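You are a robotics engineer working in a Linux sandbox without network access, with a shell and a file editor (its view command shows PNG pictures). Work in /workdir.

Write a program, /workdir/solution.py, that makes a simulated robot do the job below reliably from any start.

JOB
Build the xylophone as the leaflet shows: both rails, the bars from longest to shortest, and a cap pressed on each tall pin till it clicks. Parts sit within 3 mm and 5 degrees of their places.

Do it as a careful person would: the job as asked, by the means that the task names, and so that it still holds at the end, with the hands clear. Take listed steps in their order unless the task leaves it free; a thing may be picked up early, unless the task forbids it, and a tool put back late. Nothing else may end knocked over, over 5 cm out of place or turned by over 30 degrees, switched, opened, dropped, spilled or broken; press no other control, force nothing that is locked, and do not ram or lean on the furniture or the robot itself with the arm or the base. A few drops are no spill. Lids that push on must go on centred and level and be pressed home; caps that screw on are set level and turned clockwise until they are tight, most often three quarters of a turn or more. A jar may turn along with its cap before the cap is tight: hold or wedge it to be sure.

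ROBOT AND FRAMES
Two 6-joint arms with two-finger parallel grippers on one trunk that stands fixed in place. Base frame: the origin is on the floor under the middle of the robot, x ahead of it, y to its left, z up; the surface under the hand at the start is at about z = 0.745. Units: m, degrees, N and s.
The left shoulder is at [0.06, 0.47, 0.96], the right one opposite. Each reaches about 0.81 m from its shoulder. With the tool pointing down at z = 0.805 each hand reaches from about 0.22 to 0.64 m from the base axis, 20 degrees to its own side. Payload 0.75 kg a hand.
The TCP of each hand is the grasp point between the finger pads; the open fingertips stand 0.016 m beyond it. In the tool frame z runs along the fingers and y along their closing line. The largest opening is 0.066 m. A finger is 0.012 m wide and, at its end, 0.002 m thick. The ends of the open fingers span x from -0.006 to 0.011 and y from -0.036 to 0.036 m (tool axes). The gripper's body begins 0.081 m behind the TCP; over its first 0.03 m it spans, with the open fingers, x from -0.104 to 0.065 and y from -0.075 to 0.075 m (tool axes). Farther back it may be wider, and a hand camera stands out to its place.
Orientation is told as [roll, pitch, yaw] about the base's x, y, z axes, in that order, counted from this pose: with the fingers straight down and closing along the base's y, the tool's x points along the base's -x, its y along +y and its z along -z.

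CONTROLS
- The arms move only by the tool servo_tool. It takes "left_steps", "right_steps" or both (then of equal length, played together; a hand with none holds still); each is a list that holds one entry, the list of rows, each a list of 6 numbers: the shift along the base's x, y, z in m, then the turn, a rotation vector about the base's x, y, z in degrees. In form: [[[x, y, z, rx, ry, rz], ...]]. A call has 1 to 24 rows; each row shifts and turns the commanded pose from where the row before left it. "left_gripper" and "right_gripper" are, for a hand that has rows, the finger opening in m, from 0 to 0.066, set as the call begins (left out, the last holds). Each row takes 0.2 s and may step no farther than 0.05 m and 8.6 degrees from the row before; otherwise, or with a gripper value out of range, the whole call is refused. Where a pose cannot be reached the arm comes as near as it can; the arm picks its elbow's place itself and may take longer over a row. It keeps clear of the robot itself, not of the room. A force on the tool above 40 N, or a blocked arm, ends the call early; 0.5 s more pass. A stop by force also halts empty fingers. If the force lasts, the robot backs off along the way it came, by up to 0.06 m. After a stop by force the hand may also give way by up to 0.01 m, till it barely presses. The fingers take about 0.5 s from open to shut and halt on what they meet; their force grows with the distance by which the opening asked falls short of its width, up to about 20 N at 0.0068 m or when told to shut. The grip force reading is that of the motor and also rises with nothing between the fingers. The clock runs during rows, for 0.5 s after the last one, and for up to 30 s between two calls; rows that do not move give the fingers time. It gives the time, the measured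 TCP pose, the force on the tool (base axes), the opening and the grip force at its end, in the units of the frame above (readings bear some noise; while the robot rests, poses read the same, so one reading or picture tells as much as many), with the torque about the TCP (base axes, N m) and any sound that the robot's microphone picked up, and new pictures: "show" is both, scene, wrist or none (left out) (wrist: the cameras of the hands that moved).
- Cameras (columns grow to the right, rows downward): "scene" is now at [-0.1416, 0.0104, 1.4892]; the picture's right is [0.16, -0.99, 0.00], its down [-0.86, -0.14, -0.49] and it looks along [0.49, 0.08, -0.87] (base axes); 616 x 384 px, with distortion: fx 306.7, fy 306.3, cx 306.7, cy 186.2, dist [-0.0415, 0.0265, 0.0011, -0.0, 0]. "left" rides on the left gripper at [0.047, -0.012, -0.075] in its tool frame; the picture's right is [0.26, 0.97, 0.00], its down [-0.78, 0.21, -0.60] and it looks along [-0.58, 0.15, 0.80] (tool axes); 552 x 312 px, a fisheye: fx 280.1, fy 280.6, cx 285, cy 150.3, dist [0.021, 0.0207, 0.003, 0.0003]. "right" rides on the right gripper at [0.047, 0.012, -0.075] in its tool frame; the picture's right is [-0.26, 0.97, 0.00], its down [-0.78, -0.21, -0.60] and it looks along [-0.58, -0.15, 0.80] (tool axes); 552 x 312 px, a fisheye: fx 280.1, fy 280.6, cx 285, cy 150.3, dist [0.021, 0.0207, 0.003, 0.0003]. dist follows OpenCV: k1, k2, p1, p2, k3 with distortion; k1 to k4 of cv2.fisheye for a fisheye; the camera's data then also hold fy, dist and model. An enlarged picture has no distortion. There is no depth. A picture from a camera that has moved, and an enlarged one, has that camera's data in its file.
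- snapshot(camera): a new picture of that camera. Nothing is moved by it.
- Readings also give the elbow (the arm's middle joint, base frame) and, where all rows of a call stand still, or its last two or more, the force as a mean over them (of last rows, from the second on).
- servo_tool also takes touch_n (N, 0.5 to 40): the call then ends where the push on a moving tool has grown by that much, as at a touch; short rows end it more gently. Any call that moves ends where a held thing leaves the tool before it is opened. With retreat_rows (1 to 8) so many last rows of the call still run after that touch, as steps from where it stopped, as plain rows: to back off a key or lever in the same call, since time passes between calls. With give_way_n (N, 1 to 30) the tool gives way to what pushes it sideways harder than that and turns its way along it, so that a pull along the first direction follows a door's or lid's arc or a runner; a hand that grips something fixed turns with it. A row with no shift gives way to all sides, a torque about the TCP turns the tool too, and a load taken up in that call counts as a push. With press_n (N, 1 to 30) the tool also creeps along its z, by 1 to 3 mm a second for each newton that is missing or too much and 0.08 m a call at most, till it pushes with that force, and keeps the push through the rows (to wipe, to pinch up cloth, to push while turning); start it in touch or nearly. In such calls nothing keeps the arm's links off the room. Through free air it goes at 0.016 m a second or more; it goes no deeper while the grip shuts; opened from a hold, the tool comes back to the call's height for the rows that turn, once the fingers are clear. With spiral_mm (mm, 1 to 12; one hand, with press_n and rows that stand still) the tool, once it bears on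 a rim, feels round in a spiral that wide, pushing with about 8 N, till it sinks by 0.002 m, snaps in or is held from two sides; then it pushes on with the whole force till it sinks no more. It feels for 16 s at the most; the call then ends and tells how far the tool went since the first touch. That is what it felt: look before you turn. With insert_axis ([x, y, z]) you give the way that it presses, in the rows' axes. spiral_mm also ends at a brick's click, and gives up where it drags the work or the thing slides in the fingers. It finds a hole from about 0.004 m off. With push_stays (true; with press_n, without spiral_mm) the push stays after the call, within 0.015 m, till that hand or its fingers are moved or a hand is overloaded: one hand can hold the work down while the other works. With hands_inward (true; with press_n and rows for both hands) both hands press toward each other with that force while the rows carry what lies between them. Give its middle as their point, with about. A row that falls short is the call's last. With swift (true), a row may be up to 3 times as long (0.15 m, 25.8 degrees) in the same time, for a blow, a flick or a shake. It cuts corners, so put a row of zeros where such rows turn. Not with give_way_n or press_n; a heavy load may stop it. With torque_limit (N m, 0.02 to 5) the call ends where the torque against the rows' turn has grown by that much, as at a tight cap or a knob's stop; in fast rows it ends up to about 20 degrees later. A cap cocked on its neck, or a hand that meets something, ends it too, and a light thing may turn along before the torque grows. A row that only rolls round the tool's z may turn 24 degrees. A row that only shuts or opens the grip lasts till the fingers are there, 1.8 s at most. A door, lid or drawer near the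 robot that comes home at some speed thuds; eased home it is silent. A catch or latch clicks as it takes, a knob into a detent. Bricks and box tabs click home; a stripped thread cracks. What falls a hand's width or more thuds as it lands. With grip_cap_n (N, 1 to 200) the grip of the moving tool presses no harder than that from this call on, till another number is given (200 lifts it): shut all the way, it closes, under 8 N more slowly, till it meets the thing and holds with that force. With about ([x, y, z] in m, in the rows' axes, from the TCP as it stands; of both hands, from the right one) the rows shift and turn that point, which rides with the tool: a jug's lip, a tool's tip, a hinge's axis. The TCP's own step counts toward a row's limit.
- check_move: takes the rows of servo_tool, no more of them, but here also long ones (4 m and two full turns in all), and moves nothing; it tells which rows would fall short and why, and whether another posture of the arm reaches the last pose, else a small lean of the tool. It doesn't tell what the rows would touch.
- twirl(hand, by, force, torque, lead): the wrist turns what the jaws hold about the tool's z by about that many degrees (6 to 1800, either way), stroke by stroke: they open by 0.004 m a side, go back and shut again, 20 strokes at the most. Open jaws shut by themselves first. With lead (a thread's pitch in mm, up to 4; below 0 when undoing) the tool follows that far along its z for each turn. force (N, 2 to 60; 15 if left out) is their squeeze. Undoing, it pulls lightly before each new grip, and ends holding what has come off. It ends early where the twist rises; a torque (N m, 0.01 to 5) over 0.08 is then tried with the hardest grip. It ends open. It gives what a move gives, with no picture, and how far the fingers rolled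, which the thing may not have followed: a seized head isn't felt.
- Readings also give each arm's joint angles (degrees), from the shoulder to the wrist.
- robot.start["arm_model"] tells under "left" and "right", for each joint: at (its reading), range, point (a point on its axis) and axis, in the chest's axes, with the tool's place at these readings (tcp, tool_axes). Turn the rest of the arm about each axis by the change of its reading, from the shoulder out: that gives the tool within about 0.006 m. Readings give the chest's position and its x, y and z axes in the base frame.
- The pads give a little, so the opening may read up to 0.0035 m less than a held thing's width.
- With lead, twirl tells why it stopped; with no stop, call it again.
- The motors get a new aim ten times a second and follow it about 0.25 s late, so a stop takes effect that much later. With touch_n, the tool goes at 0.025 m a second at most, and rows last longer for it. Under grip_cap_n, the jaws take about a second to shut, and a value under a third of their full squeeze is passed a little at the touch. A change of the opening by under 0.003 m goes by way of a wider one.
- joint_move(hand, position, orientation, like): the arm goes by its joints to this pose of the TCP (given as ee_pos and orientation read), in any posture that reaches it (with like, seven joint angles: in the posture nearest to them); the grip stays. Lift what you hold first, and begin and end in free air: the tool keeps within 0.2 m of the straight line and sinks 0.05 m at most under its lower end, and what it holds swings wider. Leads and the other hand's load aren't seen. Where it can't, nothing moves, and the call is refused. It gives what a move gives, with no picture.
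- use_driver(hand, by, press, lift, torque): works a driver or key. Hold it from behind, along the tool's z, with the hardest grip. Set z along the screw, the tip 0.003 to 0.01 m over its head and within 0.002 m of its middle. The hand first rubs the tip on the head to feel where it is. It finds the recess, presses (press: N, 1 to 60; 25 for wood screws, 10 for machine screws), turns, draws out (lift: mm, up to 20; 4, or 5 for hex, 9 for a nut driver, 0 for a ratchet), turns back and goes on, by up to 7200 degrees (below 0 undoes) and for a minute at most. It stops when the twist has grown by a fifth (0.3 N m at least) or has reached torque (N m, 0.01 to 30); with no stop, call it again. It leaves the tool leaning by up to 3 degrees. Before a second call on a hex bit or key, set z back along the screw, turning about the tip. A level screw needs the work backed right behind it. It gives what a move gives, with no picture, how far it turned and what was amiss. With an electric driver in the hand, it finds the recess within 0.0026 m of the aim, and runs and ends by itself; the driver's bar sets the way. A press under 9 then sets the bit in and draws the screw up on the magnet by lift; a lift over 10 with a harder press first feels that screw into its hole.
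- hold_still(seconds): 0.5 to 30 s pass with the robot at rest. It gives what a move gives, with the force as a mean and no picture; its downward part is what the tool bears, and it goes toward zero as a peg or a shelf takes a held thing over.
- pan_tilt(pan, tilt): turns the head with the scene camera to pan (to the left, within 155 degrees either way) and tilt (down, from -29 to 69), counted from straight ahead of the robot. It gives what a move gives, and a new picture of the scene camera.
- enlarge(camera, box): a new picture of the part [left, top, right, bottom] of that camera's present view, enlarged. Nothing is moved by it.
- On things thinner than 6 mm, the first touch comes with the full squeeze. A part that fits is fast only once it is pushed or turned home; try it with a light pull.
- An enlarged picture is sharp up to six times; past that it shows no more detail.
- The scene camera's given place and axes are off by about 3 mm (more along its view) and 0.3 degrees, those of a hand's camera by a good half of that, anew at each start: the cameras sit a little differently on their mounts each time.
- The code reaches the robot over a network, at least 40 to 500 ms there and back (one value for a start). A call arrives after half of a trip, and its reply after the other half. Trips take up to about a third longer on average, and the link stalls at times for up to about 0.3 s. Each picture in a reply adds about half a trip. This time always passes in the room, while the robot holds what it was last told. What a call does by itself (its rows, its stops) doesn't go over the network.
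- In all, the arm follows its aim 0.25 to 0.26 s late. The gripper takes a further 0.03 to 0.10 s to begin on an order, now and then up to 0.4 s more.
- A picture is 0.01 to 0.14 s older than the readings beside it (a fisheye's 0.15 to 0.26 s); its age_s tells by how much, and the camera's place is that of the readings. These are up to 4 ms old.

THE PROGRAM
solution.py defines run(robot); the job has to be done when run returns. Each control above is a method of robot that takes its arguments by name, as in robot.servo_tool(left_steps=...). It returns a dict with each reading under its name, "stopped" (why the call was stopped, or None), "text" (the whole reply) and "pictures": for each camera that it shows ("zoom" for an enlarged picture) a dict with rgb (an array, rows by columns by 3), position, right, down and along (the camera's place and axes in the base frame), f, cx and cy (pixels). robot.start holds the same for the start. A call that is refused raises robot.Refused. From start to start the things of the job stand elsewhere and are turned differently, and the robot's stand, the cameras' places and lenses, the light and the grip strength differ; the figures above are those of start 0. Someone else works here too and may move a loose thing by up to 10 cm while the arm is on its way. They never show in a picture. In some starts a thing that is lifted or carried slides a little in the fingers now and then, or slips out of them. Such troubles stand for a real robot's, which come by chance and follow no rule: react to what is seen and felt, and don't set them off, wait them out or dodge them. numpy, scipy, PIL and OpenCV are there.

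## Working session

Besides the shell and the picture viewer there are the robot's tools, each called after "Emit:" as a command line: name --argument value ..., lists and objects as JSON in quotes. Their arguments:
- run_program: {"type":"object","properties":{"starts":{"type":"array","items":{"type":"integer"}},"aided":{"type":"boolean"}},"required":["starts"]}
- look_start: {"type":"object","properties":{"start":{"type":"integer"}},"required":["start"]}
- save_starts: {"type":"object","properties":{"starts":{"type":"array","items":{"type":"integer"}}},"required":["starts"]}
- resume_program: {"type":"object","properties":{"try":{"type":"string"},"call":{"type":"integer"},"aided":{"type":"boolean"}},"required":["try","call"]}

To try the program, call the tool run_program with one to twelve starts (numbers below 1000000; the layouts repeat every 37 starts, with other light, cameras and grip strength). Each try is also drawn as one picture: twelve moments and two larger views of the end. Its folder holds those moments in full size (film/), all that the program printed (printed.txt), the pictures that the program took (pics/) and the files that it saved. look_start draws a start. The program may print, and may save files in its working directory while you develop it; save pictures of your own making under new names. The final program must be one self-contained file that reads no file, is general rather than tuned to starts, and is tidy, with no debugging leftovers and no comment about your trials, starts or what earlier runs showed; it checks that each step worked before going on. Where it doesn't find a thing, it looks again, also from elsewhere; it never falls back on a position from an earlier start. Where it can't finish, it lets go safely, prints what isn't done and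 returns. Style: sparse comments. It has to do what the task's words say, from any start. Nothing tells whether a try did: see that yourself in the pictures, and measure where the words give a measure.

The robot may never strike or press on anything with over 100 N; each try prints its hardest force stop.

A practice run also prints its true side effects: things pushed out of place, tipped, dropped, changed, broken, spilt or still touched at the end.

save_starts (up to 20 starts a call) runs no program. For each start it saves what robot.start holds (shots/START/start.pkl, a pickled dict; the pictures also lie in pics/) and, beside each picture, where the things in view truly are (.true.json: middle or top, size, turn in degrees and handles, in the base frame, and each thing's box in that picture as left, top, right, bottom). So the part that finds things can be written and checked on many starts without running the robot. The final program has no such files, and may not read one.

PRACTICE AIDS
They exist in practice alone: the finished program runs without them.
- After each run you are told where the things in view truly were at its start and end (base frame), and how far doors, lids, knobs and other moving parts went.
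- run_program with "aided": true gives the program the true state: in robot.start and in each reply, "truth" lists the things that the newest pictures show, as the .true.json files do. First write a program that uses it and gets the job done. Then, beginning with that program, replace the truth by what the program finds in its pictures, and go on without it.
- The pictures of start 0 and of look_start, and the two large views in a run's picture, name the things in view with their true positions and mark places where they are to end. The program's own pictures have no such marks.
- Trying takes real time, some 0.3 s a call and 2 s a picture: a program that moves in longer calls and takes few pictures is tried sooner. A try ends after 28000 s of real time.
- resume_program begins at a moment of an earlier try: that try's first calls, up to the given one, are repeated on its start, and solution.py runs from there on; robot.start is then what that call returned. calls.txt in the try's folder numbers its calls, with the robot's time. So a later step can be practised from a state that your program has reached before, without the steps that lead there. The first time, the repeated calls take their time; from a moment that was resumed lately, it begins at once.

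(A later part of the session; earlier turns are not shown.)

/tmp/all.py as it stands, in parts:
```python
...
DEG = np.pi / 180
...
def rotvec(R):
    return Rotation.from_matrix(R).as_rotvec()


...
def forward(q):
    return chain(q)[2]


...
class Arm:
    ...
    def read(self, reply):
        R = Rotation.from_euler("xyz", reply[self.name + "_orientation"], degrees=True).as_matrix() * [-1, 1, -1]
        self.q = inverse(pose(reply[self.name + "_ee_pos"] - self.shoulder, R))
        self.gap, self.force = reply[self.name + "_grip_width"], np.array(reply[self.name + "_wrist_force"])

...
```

```bash
cd /workdir && cat exp/job0.py; cat exp/dev.py
```

```text
import pickle, time
LOG=[]; T0=time.time()
def say(*a):
    LOG.append(' '.join(np.array2string(x,precision=2,suppress_small=True,max_line_width=250) if isinstance(x,np.ndarray) else ('%.2f'%x if isinstance(x,float) else str(x)) for x in a))
U=np.r_[[1000]*3,[1/DEG]*3]
PICS=[]
def draw(view,items,tag):
    im=view.rgb.copy()
    for C,shapes,cover,col in items:
        for kind,X,n,w in outline(view,C,shapes,cover,step=4):
            u=np.round(view.pixels(apply(C,X))).astype(int); im[u[:,1],u[:,0]]=col
    cv2.putText(im,tag,(3,12),0,0.45,(255,255,0),1); PICS.append(tag); cv2.imwrite('d%03d.jpg'%len(PICS),im[...,::-1],[1,92]); say('  pic',len(PICS),tag)

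class Job:
    def __init__(s,robot):
        s.robot=robot; s.arms=[Arm(robot,'left'),Arm(robot,'right')]
        s.base=Part('base','base',base_shapes(),(0.147,0.36,BASE_H))
        s.rails=[Part('rail',n,rail_shapes(n),(RAIL_L,RAIL_W,PAD_TOP),rail_place(n)) for n in('maple','walnut')]
        s.bars=[Part('bar','bar%d'%i,bar_shapes(i),(BAR_L[i],BAR_W,BAR_H),bar_place(i)) for i in range(8)]
        s.caps=[]; s.floor=bare_floor()
        raise_to(s.floor,block(0.48,-0.05,MAT,MAT,0.37,0.8))
    def parts(s): return [p for p in [s.base]+s.rails+s.bars+s.caps if p.T is not None]
    def ground(s,*skip): return Ground(s.floor,[p for p in s.parts() if p not in skip and all(a.part is not p for a in s.arms)])
    def travel(s,arm,T,gap=None):
        way=route(arm,T,s.ground()); assert way,'no route'
        ok=arm.drive(way,gap=gap); say('travel',arm.name,len(way),ok,offset(arm.tool(),T)*U); return ok
    def park(s,arm): s.travel(arm,pose([0.22,0.52*arm.side,1.10],DOWN))
    def survey(s):
        r=s.robot.pan_tilt(pan=0,tilt=50); names=['longest','second','third','fourth','fifth','sixth','seventh','shortest']
        tr=r['truth']; tr=tr['things'] if isinstance(tr,dict) else tr
        for t in tr:
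            n=t['name']; T=flat([*t['centre'][:2],t['foot_top_z'][0]],t['yaw']*DEG)
            if 'base' in n: s.base.T=T@flat([0,0,0],np.pi/2)
            elif 'rail' in n: s.rails['walnut' in n].T=T
            elif 'bar' in n: s.bars[names.index(n.split()[0])].T=T
            elif 'cap' in n and t['tilt']<5: c=new_cap(); c.T=T; s.caps.append(c)
        [raise_to(s.floor,block(0.66+0.15+h*0.4,0,TABLE+h,TABLE+h+.01,0.3,0.42)) for h in np.arange(0,.3,.01)]
    def scene_shapes(s,frame,skip=()):
        out=[]
        for p in s.parts():
            if p in skip or any(a.part is p for a in s.arms): continue
            out+=moved(inv(frame)@p.T,s.shapes_of(p))
        return out
    def shapes_of(s,p):
        if p is s.base: return base_shapes([r.name for r in s.rails if r.on is None])
        return p.shapes
    def orient(s,arm,view,coarse=False):
        F=pose(view.on_plane([view.w/2,view.h*.4],MAT)); shapes=s.scene_shapes(F); C=inv(view.T)@F
        if coarse: C=aim(view,C,shapes,12*DEG,np.array([0,-2.5,2.5])*DEG)
        fit=fit_pose(view,C,shapes,[0.01]*3+[0.06]*3,(14,10,7,5,3,2) if coarse else (10,6,3,2))
        e=offset(view.T@fit.C,F)*U; ok=fit.good(0.5,60) and arm.learn(view,fit,F,[1.2*MM,1.2*MM,.3*MM,.1*DEG,.1*DEG,.4*DEG])
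        say('orient',fit.share,fit.count,e,ok,arm.error[:6]/DEG,arm.error[6:]*1000); return fit,shapes
    def calibrate(s,arm):
        b=s.base.T[:3,3]
        for k,(x,y,z,az,ln) in enumerate([(.45,.08,.9,0,30),(.47,.14,.88,-100,25),(.43,.1,.88,70,20)]):
            s.travel(arm,pose([x,y*arm.side,z],lean_rotation(az*DEG*arm.side,ln*DEG)),gap=0.05)
            view=arm.picture()
            if k==0:
                e0=arm.eye; f=arm.find_fingers(view); say('fingers',f.share,f.count,(arm.eye[:3,3]-e0[:3,3])*1000); view.T=arm.tool()@arm.eye
            fit,shapes=s.orient(arm,view,k<2); draw(view,[(fit.C,shapes,(),(255,0,255)),(inv(arm.eye),finger_shapes(arm.gap),(),(0,255,255))],'cal')
    def sight(s,arm,part,lens='middle'):
        view=arm.picture(lens); s.orient(arm,view)
        sg=[5*MM]*3+[3*DEG,3*DEG,5*DEG] if part.kind!='cap' else [5*MM,5*MM,3*MM]+[1*DEG]*3
        fit=fit_pose(view,inv(view.T)@part.T,part.shapes,sg,(12,7,4,2,2)); T=view.T@fit.C
        say('sight',part.name,fit.share,fit.count,fit.rms,offset(part.T,T)*U); draw(view,[(fit.C,part.shapes,(),(255,0,255))],'sight '+part.name)
        return T
    def see_held(s,arm,view):
        p=arm.part; sg=[3*MM]*3+[4*DEG]*3 if p.kind!='cap' else [2*MM]*3+[3*DEG]*3
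        G=pose(apply(inv(arm.held),PAD)); fit=fit_pose(view,inv(arm.eye)@arm.held@G,moved(inv(G),p.shapes),sg,(10,6,3,2,2)); H=arm.eye@fit.C@inv(G)
        say('held',fit.share,fit.count,fit.rms,offset(arm.held@G,H@G)*U,'gap',arm.gap*1000); arm.held=H; return (inv(arm.eye)@H,p.shapes,(),(0,255,255))
    def assembly(s):
        out=base_shapes([r.name for r in s.rails if r.on is None]); tops=[]
        for p in s.rails+s.bars+s.caps:
            if p.on is not None: out+=moved(p.on,p.shapes)
            if p is s.bars[-1]:
                w=s.rails[1]
                if w.on is not None: out+=moved(w.on,[('brass',peg(u,0,PAD_TOP+BAR_H,PIN_TOP['walnut']-.7*MM,2.2*MM,1.2*MM)) for u in PIN_U])
        return out
    def see_base(s,arm,view):
        cover=[apply(inv(arm.eye)@arm.held,V) for _,V in arm.part.shapes] if arm.part else []
        F=pose(apply(inv(s.base.T),arm.tool()[:3,3])*[1,1,0]+EZ*.03); shapes=s.assembly()
        fit=fit_pose(view,inv(view.T)@s.base.T@F,moved(inv(F),shapes),[4*MM]*3+[1*DEG]*3,(8,5,3,2),cover); T=view.T@fit.C@inv(F)
        say('base',fit.share,fit.count,fit.rms,offset(s.base.T@F,T@F)*U,'sd',np.sqrt(np.diag(np.linalg.inv(fit.info+np.eye(6))))*U)
        return T,(inv(view.T)@T,shapes,cover,(255,0,255))
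    def pick(s,arm,part,G,width):
        s.travel(arm,shifted(part.T@G,EZ*0.04),gap=width+0.016)
        T=s.sight(arm,part,'close' if part.kind=='cap' else 'middle')
        if part.kind=='cap': T=pose(T[:3,3],part.T[:3,:3])
        arm.line(shifted(T@G,EZ*0.018)); say('  settle',arm.settle(shifted(T@G,EZ*0.018),within=1*MM)*1000)
        part.T=T; T=s.sight(arm,part,'close' if part.kind=='cap' else 'middle')
        if part.kind=='cap': T=pose(T[:3,3],part.T[:3,:3])
        arm.line(shifted(T@G,EZ*0.004),step=0.006); arm.line(T@G); say('  settle',arm.settle(T@G,within=.8*MM,tries=2)*1000,offset(arm.tool(),T@G)*U)
        arm.grip(0.0); arm.grip(0.0); say('grip',arm.gap*1000,offset(arm.tool(),T@G)*U)
        arm.part=part; arm.held=inv(arm.tool())@T
        arm.line(shifted(arm.tool(),EZ*0.02),step=0.007)
        view=arm.picture('close' if part.kind=='cap' else 'middle'); draw(view,[s.see_held(arm,view)],'held')
    def insert(s,arm,seat,rise,holes,width):
        part=arm.part
        s.travel(arm,shifted(s.base.T@seat,EZ*(rise+0.012))@inv(arm.held))
        for k in range(5):
            view=arm.picture('close' if part.kind=='cap' else 'middle'); a=s.see_held(arm,view); B,b=s.see_base(arm,view); draw(view,[b,a],'align')
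            marks=apply(arm.held,holes); P=B@seat
            if part.kind=='cap':
                now=arm.tool()@arm.held; P=pose(P[:3,3],rot(np.cross(now[:3,2],P[:3,2]))@now[:3,:3])
            goal=lambda h:shifted(P,P[:3,2]*h)@inv(arm.held)
            e=arm.miss(goal(rise+0.003),marks); say('align',e*1000,offset(arm.tool()@arm.held,goal(rise+.003)@arm.held)*U)
            if e<0.8*MM: break
            for j in range(5):
                arm.line(goal(rise+0.003)); e=arm.miss(goal(rise+0.003),marks); say('   fine',e*1000,offset(arm.tool()@arm.held,goal(rise+.003)@arm.held)*U)
                if e<0.5*MM: break
        for h in np.arange(rise,-0.002,-0.003):
            arm.line(goal(h)); d=offset(goal(h)@arm.held,arm.tool()@arm.held); say('   down',h*1000,d*U,arm.force,arm.sounds)
            if d[2]>2.5*MM: break
        view=arm.picture('close' if part.kind=='cap' else 'middle'); a=s.see_held(arm,view); B,b=s.see_base(arm,view); draw(view,[b,a],'down'); say('  seat err',offset(B@seat,arm.tool()@arm.held)*U)
        if part.kind=='cap':
            q=arm.q; axes,pts,T=chain(q)
            for F in(4,8,12,16,20,25):
                load=np.cross(axes,T[:3,3]-pts)@(-EZ*F)/STIFF
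                arm.drive([arm.joints(goal(-0.001))]*2,loaded=True,load=load); say('   press',F,offset(P,arm.tool()@arm.held)*U,arm.force,arm.sounds)
                if arm.sounds: break
            view=arm.picture('close'); a=s.see_held(arm,view); B,b=s.see_base(arm,view); draw(view,[b,a],'pressed'); say('  seat err',offset(B@seat,arm.tool()@arm.held)*U)
            arm.drive([arm.q]*2); arm.sounds=''
        arm.grip(width+0.005); arm.part=None
        arm.line(shifted(arm.tool(),EZ*0.03),step=0.008)
        view=arm.picture(); part.on=seat; B,b=s.see_base(arm,view)
        fit=fit_pose(view,inv(view.T)@B@seat,part.shapes,[2*MM]*3+[2*DEG]*3,(6,3,2)); draw(view,[b,(fit.C,part.shapes,(),(0,255,255))],'check'); say('check',fit.share,fit.count,offset(B@seat,view.T@fit.C)*U)
        part.T=s.base.T@seat
def grasp(at,azimuth,lean):
    R=lean_rotation(azimuth,lean); return pose(np.array(at)-R@PAD,R)
def run(robot):
    try: main(robot)
    finally: open('log.txt','w').write('\n'.join(LOG))
def main(robot):
    s=Job(robot); L,R=s.arms
    s.park(L); s.park(R); s.survey(); s.calibrate(L)
    for rail,u in zip(s.rails,(0.105,0.06)):
        s.pick(L,rail,grasp([-u,0,0.0095],0,32*DEG),RAIL_W)
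        seat=rail.seat@HALF_TURN
        s.insert(L,seat,DOWEL_TOP-BASE_H,np.array([[e*HOLE_U,0,0] for e in(-1,1)]),RAIL_W)
    for i in(0,1):
        bar=s.bars[i]; d=1 if i else -1
        s.pick(L,bar,grasp([-0.03*d,0,0.009],0 if d>0 else np.pi,32*DEG),BAR_W)
        s.insert(L,bar.seat@(np.eye(4) if d>0 else HALF_TURN),0.02,np.array([[e*BAR_HOLE[i],0,0] for e in(-1,1)]),BAR_W)
    for i in(0,1):
        cap=min([c for c in s.caps if c.on is None],key=lambda c:-c.T[0,3]-c.T[1,3]); cap.T=pose(cap.T[:3,3])
        s.pick(L,cap,grasp([0,0,0.009],-100*DEG,28*DEG),2*CAP_R)
        s.insert(L,pose(apply(rail_place('walnut'),[PIN_U[7-i],0,PAD_TOP+BAR_H]),None),0.008,np.zeros((1,3)),2*CAP_R)
    s.park(L)
import sys,pickle,glob
sys.path.insert(0,'/workdir/exp')
import lib0
src=''.join(open(f).read() for f in sorted(glob.glob('/workdir/src/[a-y]_*.py')))
open('/tmp/all.py','w').write(src)
exec(compile(src,'/tmp/all.py','exec'))
np.set_printoptions(precision=2,suppress=True,linewidth=200)
def draw(view,C,shapes,im=None,col=(255,0,255),sc=1,cover=()):
    if im is None: im=cv2.resize(view.rgb,None,fx=sc,fy=sc,interpolation=cv2.INTER_CUBIC)
    for kind,X,n,w in outline(view,C,shapes,cover,step=3):
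        for u in view.pixels(apply(C,X)):
            x,y=np.round((u+0.5)*sc-0.5).astype(int)
            if 0<=y<im.shape[0] and 0<=x<im.shape[1]: im[y,x]=col
    return im
def grid(ims,cols,f='/tmp/m.png'):
    h=max(i.shape[0] for i in ims);w=max(i.shape[1] for i in ims)
    M=np.zeros((h*((len(ims)+cols-1)//cols),w*cols,3),np.uint8)
    for k,i in enumerate(ims): M[k//cols*h:k//cols*h+i.shape[0],k%cols*w:k%cols*w+i.shape[1]]=i
    cv2.imwrite(f,M[...,::-1])
```

View /workdir/start0/pics/000_scene.png

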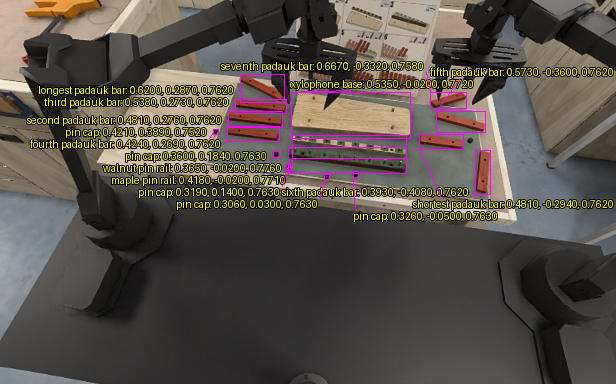

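```bash
cd /workdir && ls runs runs/014_start0 && cat runs/014_start0/log.txt | cut -c1-170 | head -120; cat exp/e8.py; cat exp/lib0.py
```

```text
runs:
002_start1
003_start0
004_start1
004_start2
005_start0
005_start1
005_start10
005_start11
005_start17
005_start6
005_start7
005_start9
006_start0
007_start0
008_start0
009_start0
009_start4
010_start0
011_start0
011_start37
011_start74
012_start0
012_start5
013_start0
014_start0
015_start0

runs/014_start0:
calls.txt
d001.jpg
d002.jpg
d003.jpg
d004.jpg
d005.jpg
d006.jpg
d007.jpg
d008.jpg
d009.jpg
d010.jpg
d011.jpg
d012.jpg
d013.jpg
d014.jpg
d015.jpg
d016.jpg
d017.jpg
d018.jpg
d019.jpg
d020.jpg
d021.jpg
d022.jpg
d023.jpg
d024.jpg
d025.jpg
d026.jpg
film
film.png
log.txt
pics
printed.txt
solution.py
travel left 27 True [-0.8 -0.4 -1.3 -0.  -0.   0.1]
travel right 21 True [ 2.19  2.2  -3.55  0.2  -1.2  -0.4 ]
travel left 26 True [-2.43 -0.    0.2   0.15 -0.2   0.09]
fingers 0.92 91 [ 2.45 -0.3  -0.79]
orient 0.89 558 [ 2.39 -0.76  2.2   1.54 -1.   -2.22] True [-0.57  0.09  0.02  1.41  0.01  1.19] [ 0.49 -0.12  0.24]
  pic 1 cal
travel left 33 True [ 2.   -1.72 -2.04  0.24  0.03  0.43]
orient 0.92 683 [ 1.1  -0.01  0.05  0.12 -0.53 -0.33] True [-0.47  0.05  0.03  1.44 -0.15  1.54] [-0.4  -0.35 -0.24]
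  pic 2 cal
travel left 25 True [-0.14 -0.3   0.36 -0.01 -0.06  0.09]
orient 0.91 724 [ 0.18 -1.1  -0.42 -0.19 -0.08  0.12] True [-0.45  0.03  0.03  1.42 -0.21  1.51] [-0.65 -0.58 -0.5 ]
  pic 3 cal
travel left 27 True [-0.25  0.57 -0.42  0.19  0.24  0.31]
orient 0.91 552 [ 0.33 -0.49  1.32  0.04 -0.18 -0.14] True [-0.42  0.06 -0.06  1.4  -0.19  1.59] [-0.9  -0.57 -0.23]
sight maple 0.90 280 0.51 [-0.19 -0.13 -0.18 -1.27 -0.09  0.1 ]
  pic 4 sight maple
  settle 0.71
orient 0.82 487 [ 0.14 -0.05  0.21 -0.08  0.12 -0.11] True [-0.45  0.06 -0.1   1.38 -0.15  1.57] [-0.67 -0.29 -0.28]
sight maple 0.80 272 0.63 [ 0.05  0.04 -0.34 -0.    0.26  0.1 ]
  pic 5 sight maple
  settle 0.72 [-0.25  0.66  0.32  0.02 -0.02  0.27]
grip 17.40 [-1.14  0.84 -0.36  0.01 -0.22  0.26]
held 0.73 173 0.54 [ 0.72  0.86  1.03  0.33  0.09 -0.22] gap 17.40
  pic 6 held
travel left 11 True [ 0.39  1.81  4.34 -0.41 -0.27  0.33]
held 0.43 104 0.64 [ 0.03 -0.42  0.07 -0.58  0.3  -0.03] gap 17.20
base 1.00 51 0.25 [ 0.78 -0.39  0.61 -0.22  0.12  0.01] sd [0.53 0.7  1.91 0.8  1.12 0.3 ]
  pic 7 align
align 6.70 [  2.97  -1.37 -11.43   0.31  -0.25  -0.46]
   fine 3.64 [-2.43  2.03  1.34 -0.03  0.03  0.27]
   fine 2.30 [-1.04  1.52  2.47  0.39 -0.25 -0.07]
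   fine 2.69 [ 1.92 -1.19  1.99  0.22 -0.06 -0.18]
   fine 2.81 [ 2.58 -0.71  1.29  0.3   0.04 -0.12]
   fine 1.38 [-0.36 -0.99 -1.26 -0.04  0.13 -0.04]
held 0.42 101 0.64 [ 0.01 -0.08 -0.08 -0.37  0.16 -0.  ] gap 17.20
base 1.00 38 0.16 [ 0.85 -1.19  0.79 -0.22  0.33  0.02] sd [1.41 0.65 7.12 4.19 3.44 0.42]
  pic 8 align
align 0.96 [ 0.46 -0.7  -0.71  0.12 -0.04 -0.04]
   fine 2.60 [-1.29 -1.7  -2.65 -0.47  0.13 -0.01]
   fine 2.95 [-0.42  1.94 -1.37  0.04 -0.05  0.42]
   fine 2.48 [ 0.54 -0.08  3.74  0.43  0.19 -0.58]
   fine 1.66 [ 1.33  0.81 -1.01  0.21 -0.14  0.03]
   fine 3.34 [-1.06 -1.79 -4.72 -0.55  0.12  0.22]
held 0.43 104 0.60 [-0.03  0.02 -0.04 -0.09  0.46 -0.37] gap 17.60
base 0.97 37 0.17 [ 1.17 -0.88  0.19 -0.07  0.05  0.1 ] sd [ 2.24  5.22 10.31  3.96  5.51  0.38]
  pic 9 align
align 3.58 [-1.22 -0.7  -4.8  -0.19 -0.17  0.67]
   fine 2.95 [ 0.69  1.84  4.01  0.71 -0.11  0.02]
   fine 2.31 [-0.09  1.37  3.22 -0.11 -0.25 -0.01]
   fine 3.84 [-0.89  2.98 -0.54  0.13 -0.05  0.34]
   fine 1.29 [-0.75 -0.47  0.52  0.04 -0.14 -0.22]
   fine 2.13 [ 0.7   1.23  3.02  0.3  -0.13 -0.05]
held 0.43 104 0.66 [-0.02 -0.02  0.06 -0.31  0.06  0.02] gap 17.60
base 1.00 32 0.13 [ 0.74 -0.2  -0.02 -0.02 -0.01  0.11] sd [107.32 474.52 874.66  56.18   9.96   5.24]
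  pic 10 align
align 3.77 [ 0.45  2.06  4.89  0.76 -0.25  0.21]
   fine 4.09 [ 0.64  2.22  3.93  0.19 -0.18  0.54]
   fine 1.26 [ 0.52  0.79  0.48  0.33 -0.06 -0.15]
   fine 6.07 [-1.46 -4.15 -7.25 -0.84  0.28 -0.15]
   fine 0.90 [ 0.33  0.31  1.23 -0.16  0.01  0.12]
   fine 3.53 [ 0.61 -2.42 -1.8  -0.09 -0.08 -0.44]
held 0.42 104 0.57 [-0.08  0.11  0.4   0.07  0.57  0.11] gap 17.40
base 1.00 31 0.11 [ 1.1   0.06  0.16 -0.01  0.03  0.16] sd [ 41.56 186.66 369.78  56.38  12.32   4.48]
  pic 11 align
align 3.46 [ 0.52 -2.3  -0.97 -0.2  -0.65 -0.51]
   fine 3.35 [-0.22  2.22  2.27 -0.11 -0.25  0.37]
   fine 4.42 [ 0.11 -3.19 -3.07 -0.15  0.45 -0.34]
   fine 2.18 [ 1.73  0.02  2.06  0.27  0.17 -0.24]
   fine 2.96 [ 1.03 -1.81 -3.65 -0.37  0.13  0.19]
   fine 1.30 [ 0.17  0.15  2.46  0.12 -0.04 -0.16]
   down 14.00 [ 0.48 -0.78  0.61  0.12  0.15 -0.27] [-18.7   9.7   2.6] 
   down 11.00 [ 1.   -0.71  3.78  0.13 -0.25 -0.28] [11.8 -4.7  6.3] 
held 0.45 112 0.63 [ 0.07 -0.09 -0.29 -0.38  0.27  0.26] gap 17.40
base 1.00 31 0.16 [ 0.89 -0.11  0.05 -0.01 -0.03  0.12] sd [104.18 465.39 879.92  56.22   9.95   5.05]
  pic 12 down
  seat err [ 0.83 -0.07 14.51 -0.38 -0.18  0.05]
base 0.26 99 0.58 [ 2.59 -0.1   2.1  -0.26  1.42 -0.32] sd [0.2  0.32 0.71 0.36 0.37 0.17]
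  pic 13 check
check 0.23 72 [-0.61  1.4   0.75 -0.42  2.12  0.33]
travel left 12 True [ 0.54 -2.45 -1.48  0.35  0.21 -0.18]
orient 0.91 452 [-0.19  0.11 -1.14  0.33  0.05 -0.11] True [-0.46  0.07 -0.02  1.41 -0.16  1.57] [-0.4  -0.52 -0.23]
sight walnut 0.92 371 0.51 [-0.09  0.27  0.91  0.52 -0.25  0.09]
  pic 14 sight walnut
  settle 0.39
orient 0.84 395 [ 0.09 -0.05  0.53 -0.39 -0.01  0.01] True [-0.47  0.03 -0.07  1.39 -0.11  1.55] [-0.4  -0.22 -0.68]
sight walnut 0.88 345 0.54 [ 0.06 -0.29 -0.22 -0.46  0.33 -0.14]
  pic 15 sight walnut
  settle 0.54 [ 0.25  0.44  0.07 -0.14  0.21 -0.06]
grip 17.30 [ 1.49 -0.16 -0.59  0.06  0.3   0.11]
held 0.77 200 0.55 [-0.37 -0.18 -0.15 -0.21  0.    0.03] gap 17.30
  pic 16 held
travel left 8 True [ 3.5  -2.1   0.22  0.27  0.25 -0.02]
held 0.77 203 0.60 [ 0.03 -0.1  -0.07 -0.81  0.03  0.13] gap 17.30
base 0.29 42 0.58 [-0.51  0.08 -0.97  0.02  0.07  0.03] sd [ 39.16 994.83 111.76   4.18  57.16   1.54]
  pic 17 align
align 5.55 [ 3.08  2.11 -7.92  0.96 -0.26  0.06]
   fine 1.10 [ 0.65  0.45  0.61  0.37 -0.36 -0.2 ]
   fine 1.17 [-0.92 -0.23 -0.69  0.02  0.32  0.21]
   fine 3.27 [-0.75 -2.45 -0.61 -0.33  0.32 -0.3 ]
   fine 1.96 [-0.3  -1.15  0.91 -0.07  0.13 -0.34]
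   fine 1.32 [ 0.52  0.32 -0.27 -0.13 -0.39  0.39]
held 0.77 202 0.55 [-0.02  0.05  0.08  0.22  0.05 -0.14] gap 17.30
base 0.35 41 0.09 [-0.11 -0.01  0.03  0.    0.    0.02] sd [261.92 998.71 966.59  55.39  57.28  14.69]
  pic 18 align
align 2.19 [ 0.64  0.77  0.73 -0.28 -0.46  0.52]
   fine 2.94 [-1.96  0.85 -1.98 -0.13  0.25  0.43]
   fine 0.56 [-0.15 -0.49  0.32 -0.22  0.05 -0.02]
   fine 2.27 [-0.89 -1.36 -2.47 -0.05  0.05 -0.12]
   fine 1.22 [ 0.14 -0.63  1.11 -0.22  0.06 -0.21]
   fine 2.43 [-0.68 -1.83 -2.84 -0.22 -0.05 -0.03]
held 0.77 203 0.59 [ 0.   -0.01 -0.13 -0.01 -0.    0.02] gap 17.30
base 0.32 48 0.26 [-0.08  0.01 -0.14 -0.08  0.01 -0.03] sd [ 41.37 995.05 107.31   2.44  57.17   1.31]
  pic 19 align
align 2.54 [-0.7  -1.87 -2.79 -0.22 -0.13 -0.11]
   fine 0.89 [ 0.4   0.06  0.38  0.21 -0.1  -0.33]
   fine 1.39 [-0.8   0.26 -1.74  0.03  0.18  0.07]
   fine 1.31 [-0.26 -0.48 -1.33  0.12 -0.01 -0.28]
   fine 0.90 [ 0.11  0.4   0.56 -0.05  0.18  0.22]
   fine 2.68 [ 1.18 -0.85  1.38  0.21 -0.2  -0.63]
held 0.76 199 0.55 [-0.02  0.02  0.04  0.07  0.08 -0.07] gap 17.30
import pickle
def run(robot):
    a=Arm(robot,'left'); b=Arm(robot,'right'); G=Ground(bare_floor(),[]); out=[]
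    b.drive(route(b,pose([0.22,-0.52,1.1],DOWN),G))
    a.drive(route(a,pose([0.5,0.1,0.9],lean_rotation(0,32*DEG)),G))
    u=a.q.copy(); sg=np.array([1,-1,1,1,1,1])
    def step(d,n,tag,tail=0):
        nonlocal u
        A=forward(u); u=u+d*DEG*sg; B=forward(u); row=np.r_[B[:3,3]-A[:3,3],rotvec(B[:3,:3]@A[:3,:3].T)/DEG]/n
        a.send([row]*n+[0*row]*tail); out.append((tag,d,u.copy(),a.q.copy()))
    step(2.0,8,'pre')
    for d,n,m in((0.3,5,8),(0.1,1,20),(0.3,2,8)):
        for s in(-1,1):
            for k in range(m): step(s*d,n,f'{d}/{n}')
    pickle.dump(out,open('out.pkl','wb'))
import numpy as np, pickle, cv2
from scipy.spatial.transform import Rotation as Rot
R0=np.diag([-1.,1.,-1.])
def rot_of(o): return Rot.from_euler('xyz',o,degrees=True).as_matrix()@R0
def camR(p): return np.array([p['right'],p['down'],p['along']],float).T
def project(p,X):
    q=(np.atleast_2d(X)-p['position'])@camR(p)
    x,y=q[:,0]/q[:,2],q[:,1]/q[:,2]
    m=p.get('model')
    if m=='fisheye':
        r=np.hypot(q[:,0],q[:,1])+1e-12; t=np.arctan2(r,q[:,2]); k=p['dist']
        d=t*(1+k[0]*t**2+k[1]*t**4+k[2]*t**6+k[3]*t**8)
        x,y=q[:,0]/r*d,q[:,1]/r*d
    elif m=='radial':
        k=p['dist']; r2=x*x+y*y; s=1+k[0]*r2+k[1]*r2**2+k[4]*r2**3
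        x,y=x*s+2*k[2]*x*y+k[3]*(r2+2*x*x),y*s+k[2]*(r2+2*y*y)+2*k[3]*x*y
    return np.c_[p['f']*x+p['cx'],p.get('fy',p['f'])*y+p['cy']]
class Rig:
    def __init__(s,robot):
        s.robot=robot; s.r=robot.start; s.log=[]
        s.cmd={h:[np.array(s.r[h+'_ee_pos']),rot_of(s.r[h+'_orientation'])] for h in('left','right')}
    def keep(s,tag,r):
        s.log.append((tag,{k:v for k,v in r.items()}))
        if 'left_ee_pos' in r: s.r=r
        return r
    def pose(s,h): return np.array(s.r[h+'_ee_pos']),rot_of(s.r[h+'_orientation'])
    def rows(s,h,p,R,n=None,step=0.04):
        d=np.array(p)-s.cmd[h][0]; w=Rot.from_matrix(R@s.cmd[h][1].T).as_rotvec(degrees=True)
        n=n or int(max(np.linalg.norm(d)/step,np.linalg.norm(w)/8))+1
        s.cmd[h]=[np.array(p,float),R]
        return [list(map(float,np.r_[d,w]/n))]*n
    def go(s,h,p,o=(0,0,0),grip=None,tag='go',step=0.04,**kw):
        rows=s.rows(h,p,rot_of(o),step=step)
        if grip is not None: kw[h+'_gripper']=grip
        while rows:
            r=s.keep(tag,s.robot.servo_tool(**{h+'_steps':[rows[:24]]},**kw)); rows=rows[24:]
        return r
    def park(s):
        a=s.rows('left',[0.22,0.52,1.10],R0,14); b=s.rows('right',[0.22,-0.52,1.10],R0,14)
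        return s.keep('park',s.robot.servo_tool(left_steps=[a],right_steps=[b]))
    def zoom(s,cam,box,tag='zoom'):
        return s.keep(tag,s.robot.enlarge(camera=cam,box=[int(round(v)) for v in box]))
    def save(s): pickle.dump(s.log,open('log.pkl','wb'))
def leanR(az,lean,up=True):
    a,t=np.radians([az,lean]); h=np.array([np.cos(a),np.sin(a),0]); Z=np.array([0,0,1.])
    z=np.sin(t)*h-np.cos(t)*Z; x=(np.cos(t)*h+np.sin(t)*Z)*(1 if up else -1)
    return np.array([x,np.cross(z,x),z]).T
def ori_of(R): return Rot.from_matrix(R@R0.T).as_euler('xyz',degrees=True)
def rx(a): c,s=np.cos(a),np.sin(a); return np.array([[1,0,0],[0,c,-s],[0,s,c]])
def ry(a): c,s=np.cos(a),np.sin(a); return np.array([[c,0,s],[0,1,0],[-s,0,c]])
def rz(a): c,s=np.cos(a),np.sin(a); return np.array([[c,-s,0],[s,c,0],[0,0,1]])
SH={'left':np.array([0.06,0.47,0.96]),'right':np.array([0.06,-0.47,0.96])}
SG={'left':np.array([-1,1,1,-1,1,-1]),'right':np.ones(6)}
L3=0.1997
def fk(h,q):
    A=rz(q[0])@ry(q[1]); B=A@ry(q[2]); R=B@rz(q[3])@ry(q[4])@rz(q[5])
    return SH[h]+A@[0.06,0,0.3]+B[:,2]*0.3+R[:,2]*L3,R
def ik(h,p,R):
    w=np.array(p)-R[:,2]*L3-SH[h]; q0=np.arctan2(w[1],w[0]); r=np.hypot(w[0],w[1]); d=np.hypot(r,w[2])
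    a=np.hypot(.06,.3); off=np.arctan2(.06,.3); c=(d*d-a*a-.09)/(2*a*.3)
    if abs(c)>1: return None
    e=np.arccos(c); q1=np.arctan2(r,w[2])-np.arctan2(.3*np.sin(e),a+.3*np.cos(e))-off; q2=e+off
    M=(rz(q0)@ry(q1+q2)).T@R
    q4=np.arccos(np.clip(M[2,2],-1,1)); q3=np.arctan2(M[1,2],M[0,2]); q5=np.arctan2(M[2,1],-M[2,0])
    return np.array([q0,q1,q2,q3,q4,q5])
def qread(r,h): return np.radians(np.delete(r[h+'_joint angles'],2))*SG[h]
def gj(g,h,p,R,tag='go',grip=None,**kw):
    qa=ik(h,*g.cmd[h]); qb=ik(h,p,R)
    assert qb is not None and qb[1]<np.radians(68) and abs(qb[5])<3,(p,qb)
    n=int(max(np.abs(qb-qa).sum()/np.radians(8),np.linalg.norm(p-g.cmd[h][0])/0.03))+1
    rows=[]
    for i in range(1,n+1): rows+=g.rows(h,*fk(h,qa+(qb-qa)*i/n),n=1)
    if grip is not None: kw[h+'_gripper']=grip
    while rows:
        r=g.robot.servo_tool(**{h+'_steps':[rows[:24]]},**kw); rows=rows[24:]
    r['qcmd']=qb; r['hand']=h
    return g.keep(tag,r)
```

```bash
cd /workdir && python3 -c "
import pickle,numpy as np
np.set_printoptions(precision=2,suppress=True,linewidth=200)
o=pickle.load(open('runs/015_start0/out.pkl','rb'))
u0,q0=o[0][2],o[0][3]
print(np.degrees(q0))
for t,d,u,q in o: print(t,d,np.degrees(u-u0)[0].round(2),np.degrees(q-q0)*[1,-1,1,1,1,1])
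"; head -c 1500 runs/015_start0/calls.txt; which mujoco; python3 -c "import mujoco" 
```

```text
[-45.85  33.82  78.15  32.16  52.63 119.44]
pre 2.0 0.0 [ 0. -0.  0.  0.  0.  0.]
0.3/5 -0.3 -0.3 [ 0.    0.02  0.05 -0.37 -0.14  0.15]
0.3/5 -0.3 -0.6 [ 0.02  0.08  0.11 -0.42 -0.75 -0.26]
0.3/5 -0.3 -0.9 [-0.19  0.07 -0.27 -1.03 -0.55 -0.41]
0.3/5 -0.3 -1.2 [-0.49  0.04 -0.51 -1.05 -1.23 -1.1 ]
0.3/5 -0.3 -1.5 [-0.94 -0.05 -0.55 -1.24 -1.54 -1.48]
0.3/5 -0.3 -1.8 [-1.17 -0.42 -0.83 -1.49 -1.82 -1.55]
0.3/5 -0.3 -2.1 [-1.44 -0.61 -1.1  -2.02 -2.22 -1.83]
0.3/5 -0.3 -2.4 [-1.82 -1.02 -1.61 -2.21 -2.57 -2.77]
0.3/5 0.3 -2.1 [-1.82 -1.02 -1.6  -2.24 -2.41 -2.32]
0.3/5 0.3 -1.8 [-1.65 -0.94 -1.44 -2.04 -1.81 -1.91]
0.3/5 0.3 -1.5 [-1.35 -0.91 -1.01 -1.42 -1.97 -1.52]
0.3/5 0.3 -1.2 [-1.09 -0.96 -0.99 -1.17 -1.32 -1.22]
0.3/5 0.3 -0.9 [-0.67 -0.77 -0.45 -1.12 -1.37 -1.02]
0.3/5 0.3 -0.6 [-0.44 -0.57 -0.41 -0.97 -0.77 -0.67]
0.3/5 0.3 -0.3 [-0.16 -0.31 -0.16 -0.3  -0.39 -0.09]
0.3/5 0.3 0.0 [ 0.09  0.16  0.22 -0.23 -0.16 -0.05]
0.1/1 -0.1 -0.1 [ 0.1   0.23  0.35 -0.11 -0.31 -0.07]
0.1/1 -0.1 -0.2 [ 0.1   0.25  0.35 -0.06 -0.21 -0.09]
0.1/1 -0.1 -0.3 [ 0.11  0.22  0.25 -0.13 -0.19 -0.09]
0.1/1 -0.1 -0.4 [ 0.1   0.23  0.28 -0.6  -0.21 -0.13]
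0.1/1 -0.1 -0.5 [ 0.1   0.24  0.24 -0.6  -0.12 -0.2 ]
0.1/1 -0.1 -0.6 [ 0.06  0.22  0.17 -0.58 -0.42 -0.25]
0.1/1 -0.1 -0.7 [-0.08  0.24  0.18 -0.51 -0.46 -0.58]
0.1/1 -0.1 -0.8 [-0.18  0.2   0.09 -0.86 -0.61 -0.84]
0.1/1 -0.1 -0.9 [-0.17  0.23 -0.13 -1.01 -0.67 -0.74]
0.1/1 -0.1 -1.0 [-0.38  0.26 -0.31 -1.02 -0.57 -0.75]
0.1/1 -0.1 -1.1 [-0.5   0.2  -0.54 -1.1  -0.63 -0.83]
0.1/1 -0.1 -1.2 [-0.52  0.24 -0.51 -1.11 -0.83 -0.83]
0.1/1 -0.1 -1.3 [-0.75  0.19 -0.65 -1.17 -0.78 -0.88]
0.1/1 -0.1 -1.4 [-0.83  0.06 -0.7  -1.14 -1.02 -1.17]
0.1/1 -0.1 -1.5 [-1.05 -0.04 -0.75 -1.11 -1.05 -1.23]
0.1/1 -0.1 -1.6 [-1.05 -0.23 -1.19 -1.63 -1.   -1.3 ]
0.1/1 -0.1 -1.7 [-1.07 -0.24 -1.13 -1.56 -1.4  -1.4 ]
0.1/1 -0.1 -1.8 [-1.19 -0.3  -1.13 -1.55 -1.5  -1.37]
0.1/1 -0.1 -1.9 [-1.24 -0.5  -1.37 -2.16 -1.45 -1.42]
0.1/1 -0.1 -2.0 [-1.28 -0.51 -1.48 -2.2  -1.58 -1.4 ]
0.1/1 0.1 -1.9 [-1.29 -0.59 -1.58 -2.29 -1.46 -1.42]
0.1/1 0.1 -1.8 [-1.26 -0.55 -1.49 -2.24 -1.48 -1.36]
0.1/1 0.1 -1.7 [-1.29 -0.6  -1.57 -2.19 -1.34 -1.41]
0.1/1 0.1 -1.6 [-1.29 -0.6  -1.57 -2.19 -1.34 -1.41]
0.1/1 0.1 -1.5 [-1.31 -0.61 -1.56 -1.33 -1.21 -1.56]
0.1/1 0.1 -1.4 [-1.26 -0.58 -1.27 -1.46 -1.37 -1.36]
0.1/1 0.1 -1.3 [-1.23 -0.6  -1.26 -1.4  -1.32 -1.39]
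0.1/1 0.1 -1.2 [-1.02 -0.58 -0.93 -1.37 -1.33 -1.17]
0.1/1 0.1 -1.1 [-0.93 -0.54 -0.87 -1.4  -1.21 -0.99]
0.1/1 0.1 -1.0 [-0.9  -0.56 -0.59 -0.94 -1.25 -0.96]
0.1/1 0.1 -0.9 [-0.86 -0.54 -0.57 -0.92 -1.22 -1.01]
0.1/1 0.1 -0.8 [-0.71 -0.55 -0.34 -0.81 -1.01 -0.96]
0.1/1 0.1 -0.7 [-0.62 -0.43 -0.15 -0.71 -0.98 -0.88]
0.1/1 0.1 -0.6 [-0.5  -0.49 -0.25 -0.69 -0.92 -0.78]
0.1/1 0.1 -0.5 [-0.36 -0.2  -0.06 -0.77 -0.9  -0.57]
0.1/1 0.1 -0.4 [-0.35 -0.17 -0.01 -0.55 -0.44 -0.52]
0.1/1 0.1 -0.3 [-0.17 -0.14 -0.   -0.56 -0.47 -0.26]
0.1/1 0.1 -0.2 [-0.08  0.07  0.21 -0.56 -0.47 -0.27]
0.1/1 0.1 -0.1 [-0.06  0.04  0.17 -0.5   0.18  0.07]
0.1/1 0.1 0.0 [ 0.1   0.08  0.12 -0.5   0.26  0.25]
0.3/2 -0.3 -0.3 [ 0.12  0.16  0.14 -0.48  0.16  0.27]
0.3/2 -0.3 -0.6 [ 0.11  0.15  0.14 -0.49 -0.34 -0.36]
0.3/2 -0.3 -0.9 [-0.18  0.12 -0.21 -0.95 -0.65 -0.55]
0.3/2 -0.3 -1.2 [-0.42  0.1  -0.42 -1.34 -0.9  -0.6 ]
0.3/2 -0.3 -1.5 [-0.83  0.1  -0.49 -1.41 -1.26 -1.06]
0.3/2 -0.3 -1.8 [-1.28 -0.15 -0.66 -1.45 -1.58 -1.8 ]
0.3/2 -0.3 -2.1 [-1.36 -0.42 -0.97 -2.15 -1.89 -1.92]
0.3/2 -0.3 -2.4 [-1.82 -0.71 -1.36 -2.12 -2.12 -2.28]
0.3/2 0.3 -2.1 [-1.83 -0.69 -1.28 -1.89 -2.3  -2.55]
0.3/2 0.3 -1.8 [-1.76 -0.72 -1.32 -1.77 -1.89 -2.3 ]
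0.3/2 0.3 -1.5 [-1.36 -0.67 -1.1  -1.71 -1.65 -1.81]
0.3/2 0.3 -1.2 [-1.13 -0.78 -0.97 -1.1  -1.37 -1.67]
0.3/2 0.3 -0.9 [-0.81 -0.72 -0.53 -0.89 -1.06 -1.06]
0.3/2 0.3 -0.6 [-0.43 -0.47 -0.33 -0.89 -0.86 -0.46]
0.3/2 0.3 -0.3 [-0.11 -0.22 -0.02 -0.64 -0.69 -0.11]
0.3/2 0.3 0.0 [ 0.17  0.14  0.28 -0.2  -0.04 -0.03]
1 4.7 s servo_tool
2 5.5 s servo_tool
3 10.2 s servo_tool
4 12.0 s servo_tool
5 14.2 s servo_tool
6 15.8 s servo_tool
7 17.4 s servo_tool
8 19.0 s servo_tool
9 20.6 s servo_tool
10 22.3 s servo_tool
11 23.9 s servo_tool
12 25.5 s servo_tool
13 27.1 s servo_tool
14 28.7 s servo_tool
15 30.3 s servo_tool
16 31.9 s servo_tool
17 33.7 s servo_tool
18 35.3 s servo_tool
19 36.9 s servo_tool
20 38.5 s servo_tool
21 40.1 s servo_tool
22 40.9 s servo_tool
23 41.7 s servo_tool
24 42.5 s servo_tool
25 43.3 s servo_tool
26 44.1 s servo_tool
27 45.0 s servo_tool
28 45.8 s servo_tool
29 46.6 s servo_tool
30 47.4 s servo_tool
31 48.2 s servo_tool
32 49.1 s servo_tool
33 49.9 s servo_tool
34 50.7 s servo_tool
35 51.5 s servo_tool
36 52.3 s servo_tool
37 53.1 s servo_tool
38 53.9 s servo_tool
39 54.8 s servo_tool
40 55.6 s servo_tool
41 56.4 s servo_tool
42 57.2 s servo_tool
43 58.0 s servo_tool
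44 58.8 s servo_tool
45 59.6 s servo_tool
46 60.4 s servo_tool
47 61.3 s servo_tool
48 62.1 s servo_tool
49 62.9 s servo_tool
50 63.7 s servo_tool
51 64.5 s servo_tool
52 65.3 s servo_tool
53 66.1 s servo_tool
54 66.9 s servo_tool
55 67.7 s servo_tool
56 68.5 s servo_tool
57 69.3 s servo_tool
58 70.1 s servo_tool
59 70.9 s servo_tool
60 71.7 s servo_tool
61 72.6 s servo_tool
62 73.6 s servo_tool
63 74.6 s servo_tool
64 75.6 s servo_tool
65 76.6 s servo_tool
66 77.6 s servo_tool
67 78.6 s servo_tool
68 79.6 s servo_tool
69 80.7 s servo_tool
70 81.7 s servo_tool
71 82.7 s servo_tool
72 83.8 s servo_toolwhich: no mujoco in (/usr/local/sbin:/usr/local/bin:/usr/sbin:/usr/bin:/sbin:/bin)
```

```bash
cd /workdir && cat > /tmp/t1.py <<'E'
exec(open('/workdir/exp/dev.py').read())
o=pickle.load(open('runs/015_start0/out.pkl','rb'))
for t,d,u,q in o[17:57]:
    A,B=forward(u),forward(q)
    print(t,d,(B[:3,3]-A[:3,3])*1000,rotvec(B[:3,:3]@A[:3,:3].T)/DEG, (q-u)/DEG)
E
python3 /tmp/t1.py; cat exp/e6.py exp/e7.py | head -70
```

```text
0.1/1 -0.1 [  0.12   0.23 -12.53] [ 0.55  0.74 -0.25] [ 0.11  1.26  0.09 -0.08 -0.58  0.13]
0.1/1 -0.1 [  0.51   2.13 -11.89] [ 0.83  0.72 -0.17] [ 0.22  1.14  0.19  0.07 -0.38  0.21]
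0.1/1 -0.1 [  1.1    3.32 -11.25] [ 0.93  0.71 -0.1 ] [ 0.33  1.07  0.19  0.1  -0.26  0.3 ]
0.1/1 -0.1 [  0.4    4.22 -11.51] [0.8  1.01 0.12] [ 0.42  0.96  0.33 -0.27 -0.19  0.36]
0.1/1 -0.1 [  0.8    5.81 -10.78] [0.99 1.   0.25] [ 0.51  0.85  0.38 -0.17  0.01  0.39]
0.1/1 -0.1 [ 1.7   5.9  -9.94] [0.91 0.79 0.12] [ 0.58  0.77  0.42 -0.04 -0.19  0.45]
0.1/1 -0.1 [ 1.41  6.2  -9.21] [0.93 0.68 0.24] [ 0.53  0.65  0.52  0.12 -0.13  0.21]
0.1/1 -0.1 [ 1.02  5.79 -8.97] [0.61 0.78 0.46] [ 0.54  0.58  0.53 -0.13 -0.18  0.05]
0.1/1 -0.1 [ 2.04  6.18 -7.14] [0.54 0.67 0.43] [ 0.65  0.46  0.41 -0.18 -0.14  0.25]
0.1/1 -0.1 [ 1.66  5.66 -5.4 ] [0.65 0.56 0.3 ] [ 0.54  0.33  0.34 -0.09  0.06  0.34]
0.1/1 -0.1 [ 1.99  5.15 -4.27] [0.58 0.44 0.27] [ 0.51  0.29  0.21 -0.07  0.1   0.36]
0.1/1 -0.1 [ 2.52  5.94 -3.44] [0.6  0.33 0.2 ] [ 0.6   0.15  0.34  0.02 -0.01  0.46]
0.1/1 -0.1 [ 1.75  5.23 -2.81] [0.71 0.31 0.07] [0.46 0.1  0.29 0.06 0.15 0.52]
0.1/1 -0.1 [ 2.19  5.31 -3.07] [0.64 0.2  0.14] [0.48 0.13 0.34 0.19 0.   0.32]
0.1/1 -0.1 [ 1.43  4.89 -3.24] [ 0.83  0.18 -0.03] [0.36 0.12 0.39 0.32 0.08 0.37]
0.1/1 -0.1 [ 2.08  4.58 -2.81] [0.52 0.37 0.28] [ 0.47  0.22  0.05 -0.1   0.23  0.39]
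0.1/1 -0.1 [ 2.93  4.96 -2.38] [0.45 0.15 0.15] [ 0.55  0.13  0.21  0.08 -0.07  0.4 ]
0.1/1 -0.1 [ 2.68  5.24 -2.56] [ 0.64  0.13 -0.02] [ 0.52  0.09  0.32  0.18 -0.07  0.53]
0.1/1 -0.1 [ 2.14  5.02 -3.43] [0.41 0.51 0.24] [ 0.57  0.19  0.18 -0.33  0.07  0.57]
0.1/1 -0.1 [ 2.8  5.4 -2.4] [0.43 0.39 0.16] [ 0.63  0.1   0.17 -0.27  0.05  0.69]
0.1/1 0.1 [ 2.24  3.82 -3.23] [0.24 0.52 0.24] [ 0.53  0.28 -0.03 -0.46  0.07  0.57]
0.1/1 0.1 [ 1.78  2.84 -3.76] [0.14 0.54 0.16] [ 0.45  0.34 -0.04 -0.51 -0.05  0.53]
0.1/1 0.1 [ 1.33  1.36 -4.18] [0.03 0.56 0.19] [ 0.33  0.49 -0.23 -0.56 -0.02  0.39]
0.1/1 0.1 [ 0.88 -0.12 -4.61] [-0.16  0.58  0.16] [ 0.23  0.59 -0.33 -0.66 -0.12  0.29]
0.1/1 0.1 [ 1.83 -0.21 -4.24] [0.23 0.09 0.  ] [ 0.11  0.7  -0.41  0.1  -0.08  0.04]
0.1/1 0.1 [ 0.69 -0.99 -6.17] [ 0.13  0.31 -0.17] [ 0.05  0.77 -0.22 -0.13 -0.34  0.13]
0.1/1 0.1 [ 0.45 -1.97 -6.81] [ 0.03  0.33 -0.15] [-0.02  0.89 -0.32 -0.16 -0.39  0.  ]
0.1/1 0.1 [ 0.32 -0.66 -8.94] [ 0.18  0.54 -0.17] [ 0.09  0.96 -0.08 -0.24 -0.5   0.12]
0.1/1 0.1 [ 0.09 -0.95 -9.47] [ 0.16  0.66 -0.19] [ 0.08  1.03 -0.13 -0.37 -0.48  0.2 ]
0.1/1 0.1 [ -0.14  -0.74 -11.2 ] [ 0.48  0.56 -0.4 ] [ 0.01  1.15  0.05 -0.01 -0.62  0.14]
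0.1/1 0.1 [ -0.36  -1.72 -11.54] [ 0.29  0.58 -0.33] [-0.05  1.23 -0.02 -0.09 -0.69 -0.02]
0.1/1 0.1 [ -0.68  -0.41 -13.47] [ 0.53  0.78 -0.19] [ 0.01  1.34  0.11 -0.08 -0.58 -0.06]
0.1/1 0.1 [ -0.89  -0.4  -13.71] [ 0.51  0.79 -0.22] [-0.    1.32  0.19 -0.08 -0.66 -0.09]
0.1/1 0.1 [ -0.4   -1.1  -14.14] [ 0.4   0.81 -0.19] [ 0.01  1.48 -0.   -0.16 -0.69 -0.09]
0.1/1 0.1 [ -0.5   -1.09 -12.98] [ 0.21  0.83 -0.22] [ 0.05  1.29  0.08 -0.34 -0.77  0.03]
0.1/1 0.1 [ -1.2   -0.68 -13.41] [ 0.54  0.92 -0.13] [-0.04  1.35  0.03 -0.22 -0.41 -0.03]
0.1/1 0.1 [ -0.5   -0.88 -13.65] [ 0.43  0.94 -0.21] [ 0.04  1.43 -0.06 -0.33 -0.55  0.13]
0.1/1 0.1 [ -0.89  -1.07 -13.29] [ 0.24  0.95 -0.14] [ 0.04  1.32  0.05 -0.43 -0.64  0.02]
0.1/1 0.1 [ -1.88  -0.47 -14.13] [ 0.74  1.23 -0.15] [-0.05  1.45 -0.09 -0.46 -0.09  0.26]
0.1/1 0.1 [ -1.27  -0.66 -13.97] [ 0.64  1.25 -0.13] [ 0.01  1.51 -0.23 -0.57 -0.11  0.34]
def run(robot):
    g=Rig(robot)
    try: main(robot,g)
    finally:
        for t,r in g.log: r.pop('pictures',None)
        g.save()
def main(robot,g):
    h='left'
    def gq(q,tag,**kw): return gj(g,h,*fk(h,q),tag=tag,**kw)
    g.keep('zero0',robot.servo_tool(left_steps=[[[0]*6]]))
    g.keep('zero0',robot.servo_tool(left_steps=[[[0.01,0,0,0,0,0]]]))
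    g.keep('zero0',robot.servo_tool(left_steps=[[[-0.01,0,0,0,0,0]]]))
    A=np.array([0.42,0.1,0.93]); B=np.array([0.33,0.3,1.0])
    for i in range(3):
        gj(g,h,A,leanR(0,35),tag='A'); gj(g,h,B,leanR(30,20),tag='B')
    gj(g,h,A,leanR(0,35),tag='A')
    for i in range(2): gj(g,h,A,leanR(0,35),tag='Az')
    gj(g,h,A,leanR(0,35),tag='Ag',grip=0.02); gj(g,h,A,leanR(0,35),tag='Ag',grip=0.05); gj(g,h,A,leanR(0,35),tag='Ag',grip=0.0)
    q=ik(h,A,leanR(0,35))
    for s in (3,0,-3,0,0.3,0.6,0.9,1.2,1.5,1.8,2.1,1.8,1.5,1.2,0.9,0.6,0.3,0,-0.3,-0.6):
        gq(q+np.radians(s)*np.array([1,-1,1,1,1,1]),'all')
    P=np.array([0.30,0.30,0.80])
    gj(g,h,P+[0,0,.1],leanR(0,35),tag='T'); gj(g,h,P,leanR(0,35),tag='T')
    r=g.keep('touch',robot.servo_tool(left_steps=[[[0,0,-0.004,0,0,0]]*20],touch_n=8))
    g.keep('tz',robot.servo_tool(left_steps=[[[0]*6]]))
    for i in range(6): g.keep('tup',robot.servo_tool(left_steps=[[[0,0,0.005,0,0,0]]]))
    for i in range(12): g.keep('tdn',robot.servo_tool(left_steps=[[[0,0,-0.004,0,0,0]]]))
    for i in range(3): g.keep('tz',robot.servo_tool(left_steps=[[[0]*6]]))
    for i in range(4): g.keep('tup',robot.servo_tool(left_steps=[[[0,0,0.012,0,0,0]]]))
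def run(robot):
    g=Rig(robot)
    try: main(robot,g)
    finally: g.save()
def main(robot,g):
    g.park()
    rng=np.random.default_rng(int(g.r['left_ee_pos'][0]*1e4))
    for h,s in(('left',1),('right',-1)):
        gj(g,h,np.array([0.40,0.2*s,1.0]),R0)
        if h=='left':
            for name,R in (('down',R0),('up35',leanR(0,35)),('up20',leanR(0,20)),('dn35',leanR(0,35,False)),('side35',leanR(-90,35))):
                gj(g,h,np.array([0.45,0.2,1.0]),R)
                for y in (0.1,):
                  for x in (0.22,0.25,0.28,0.31,0.34,0.37):
                    d=np.array([x,y,0.96])-g.cmd[h][0]
                    t=robot.check_move(left_steps=[[list(map(float,d))+[0,0,0],[0,0,-0.2,0,0,0]]])['text']
                    print(name,x,y,t[-260:].replace('\n',' '))
            gj(g,h,np.array([0.40,0.2*s,1.0]),R0)
        gj(g,h,np.array([0.47,0.05*s,0.87]),leanR(0,30))
        for w in (0.066,0.045,0.026,0.012,0.0):
            gj(g,h,*g.cmd[h],grip=w,tag='g'); g.keep('g',robot.hold_still(seconds=0.5)); g.zoom(h,[90,20,480,200],'fw'); g.zoom(h,[200,60,384,164],'fn')
        gj(g,h,np.array([0.40,0.2*s,1.0]),leanR(0,30),grip=0.04)
        n=0
        while n<22:
            P=np.array([rng.uniform(0.36,0.54),rng.uniform(0.0,0.55)*s,rng.uniform(0.9,0.96)]); R=leanR(rng.uniform(-180,180),rng.uniform(0,38),rng.random()<.7)
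            q=ik(h,P,R)
            if q is None or q[1]>1.1 or abs(q[5])>2.9 or q[4]<.4 or q[4]>2.05 or (P-R[:,2]*.2)[0]<.3: continue
            n+=1; gj(g,h,P,R,tag='sag')
        gj(g,h,np.array([0.22,0.52*s,1.1]),R0)
```

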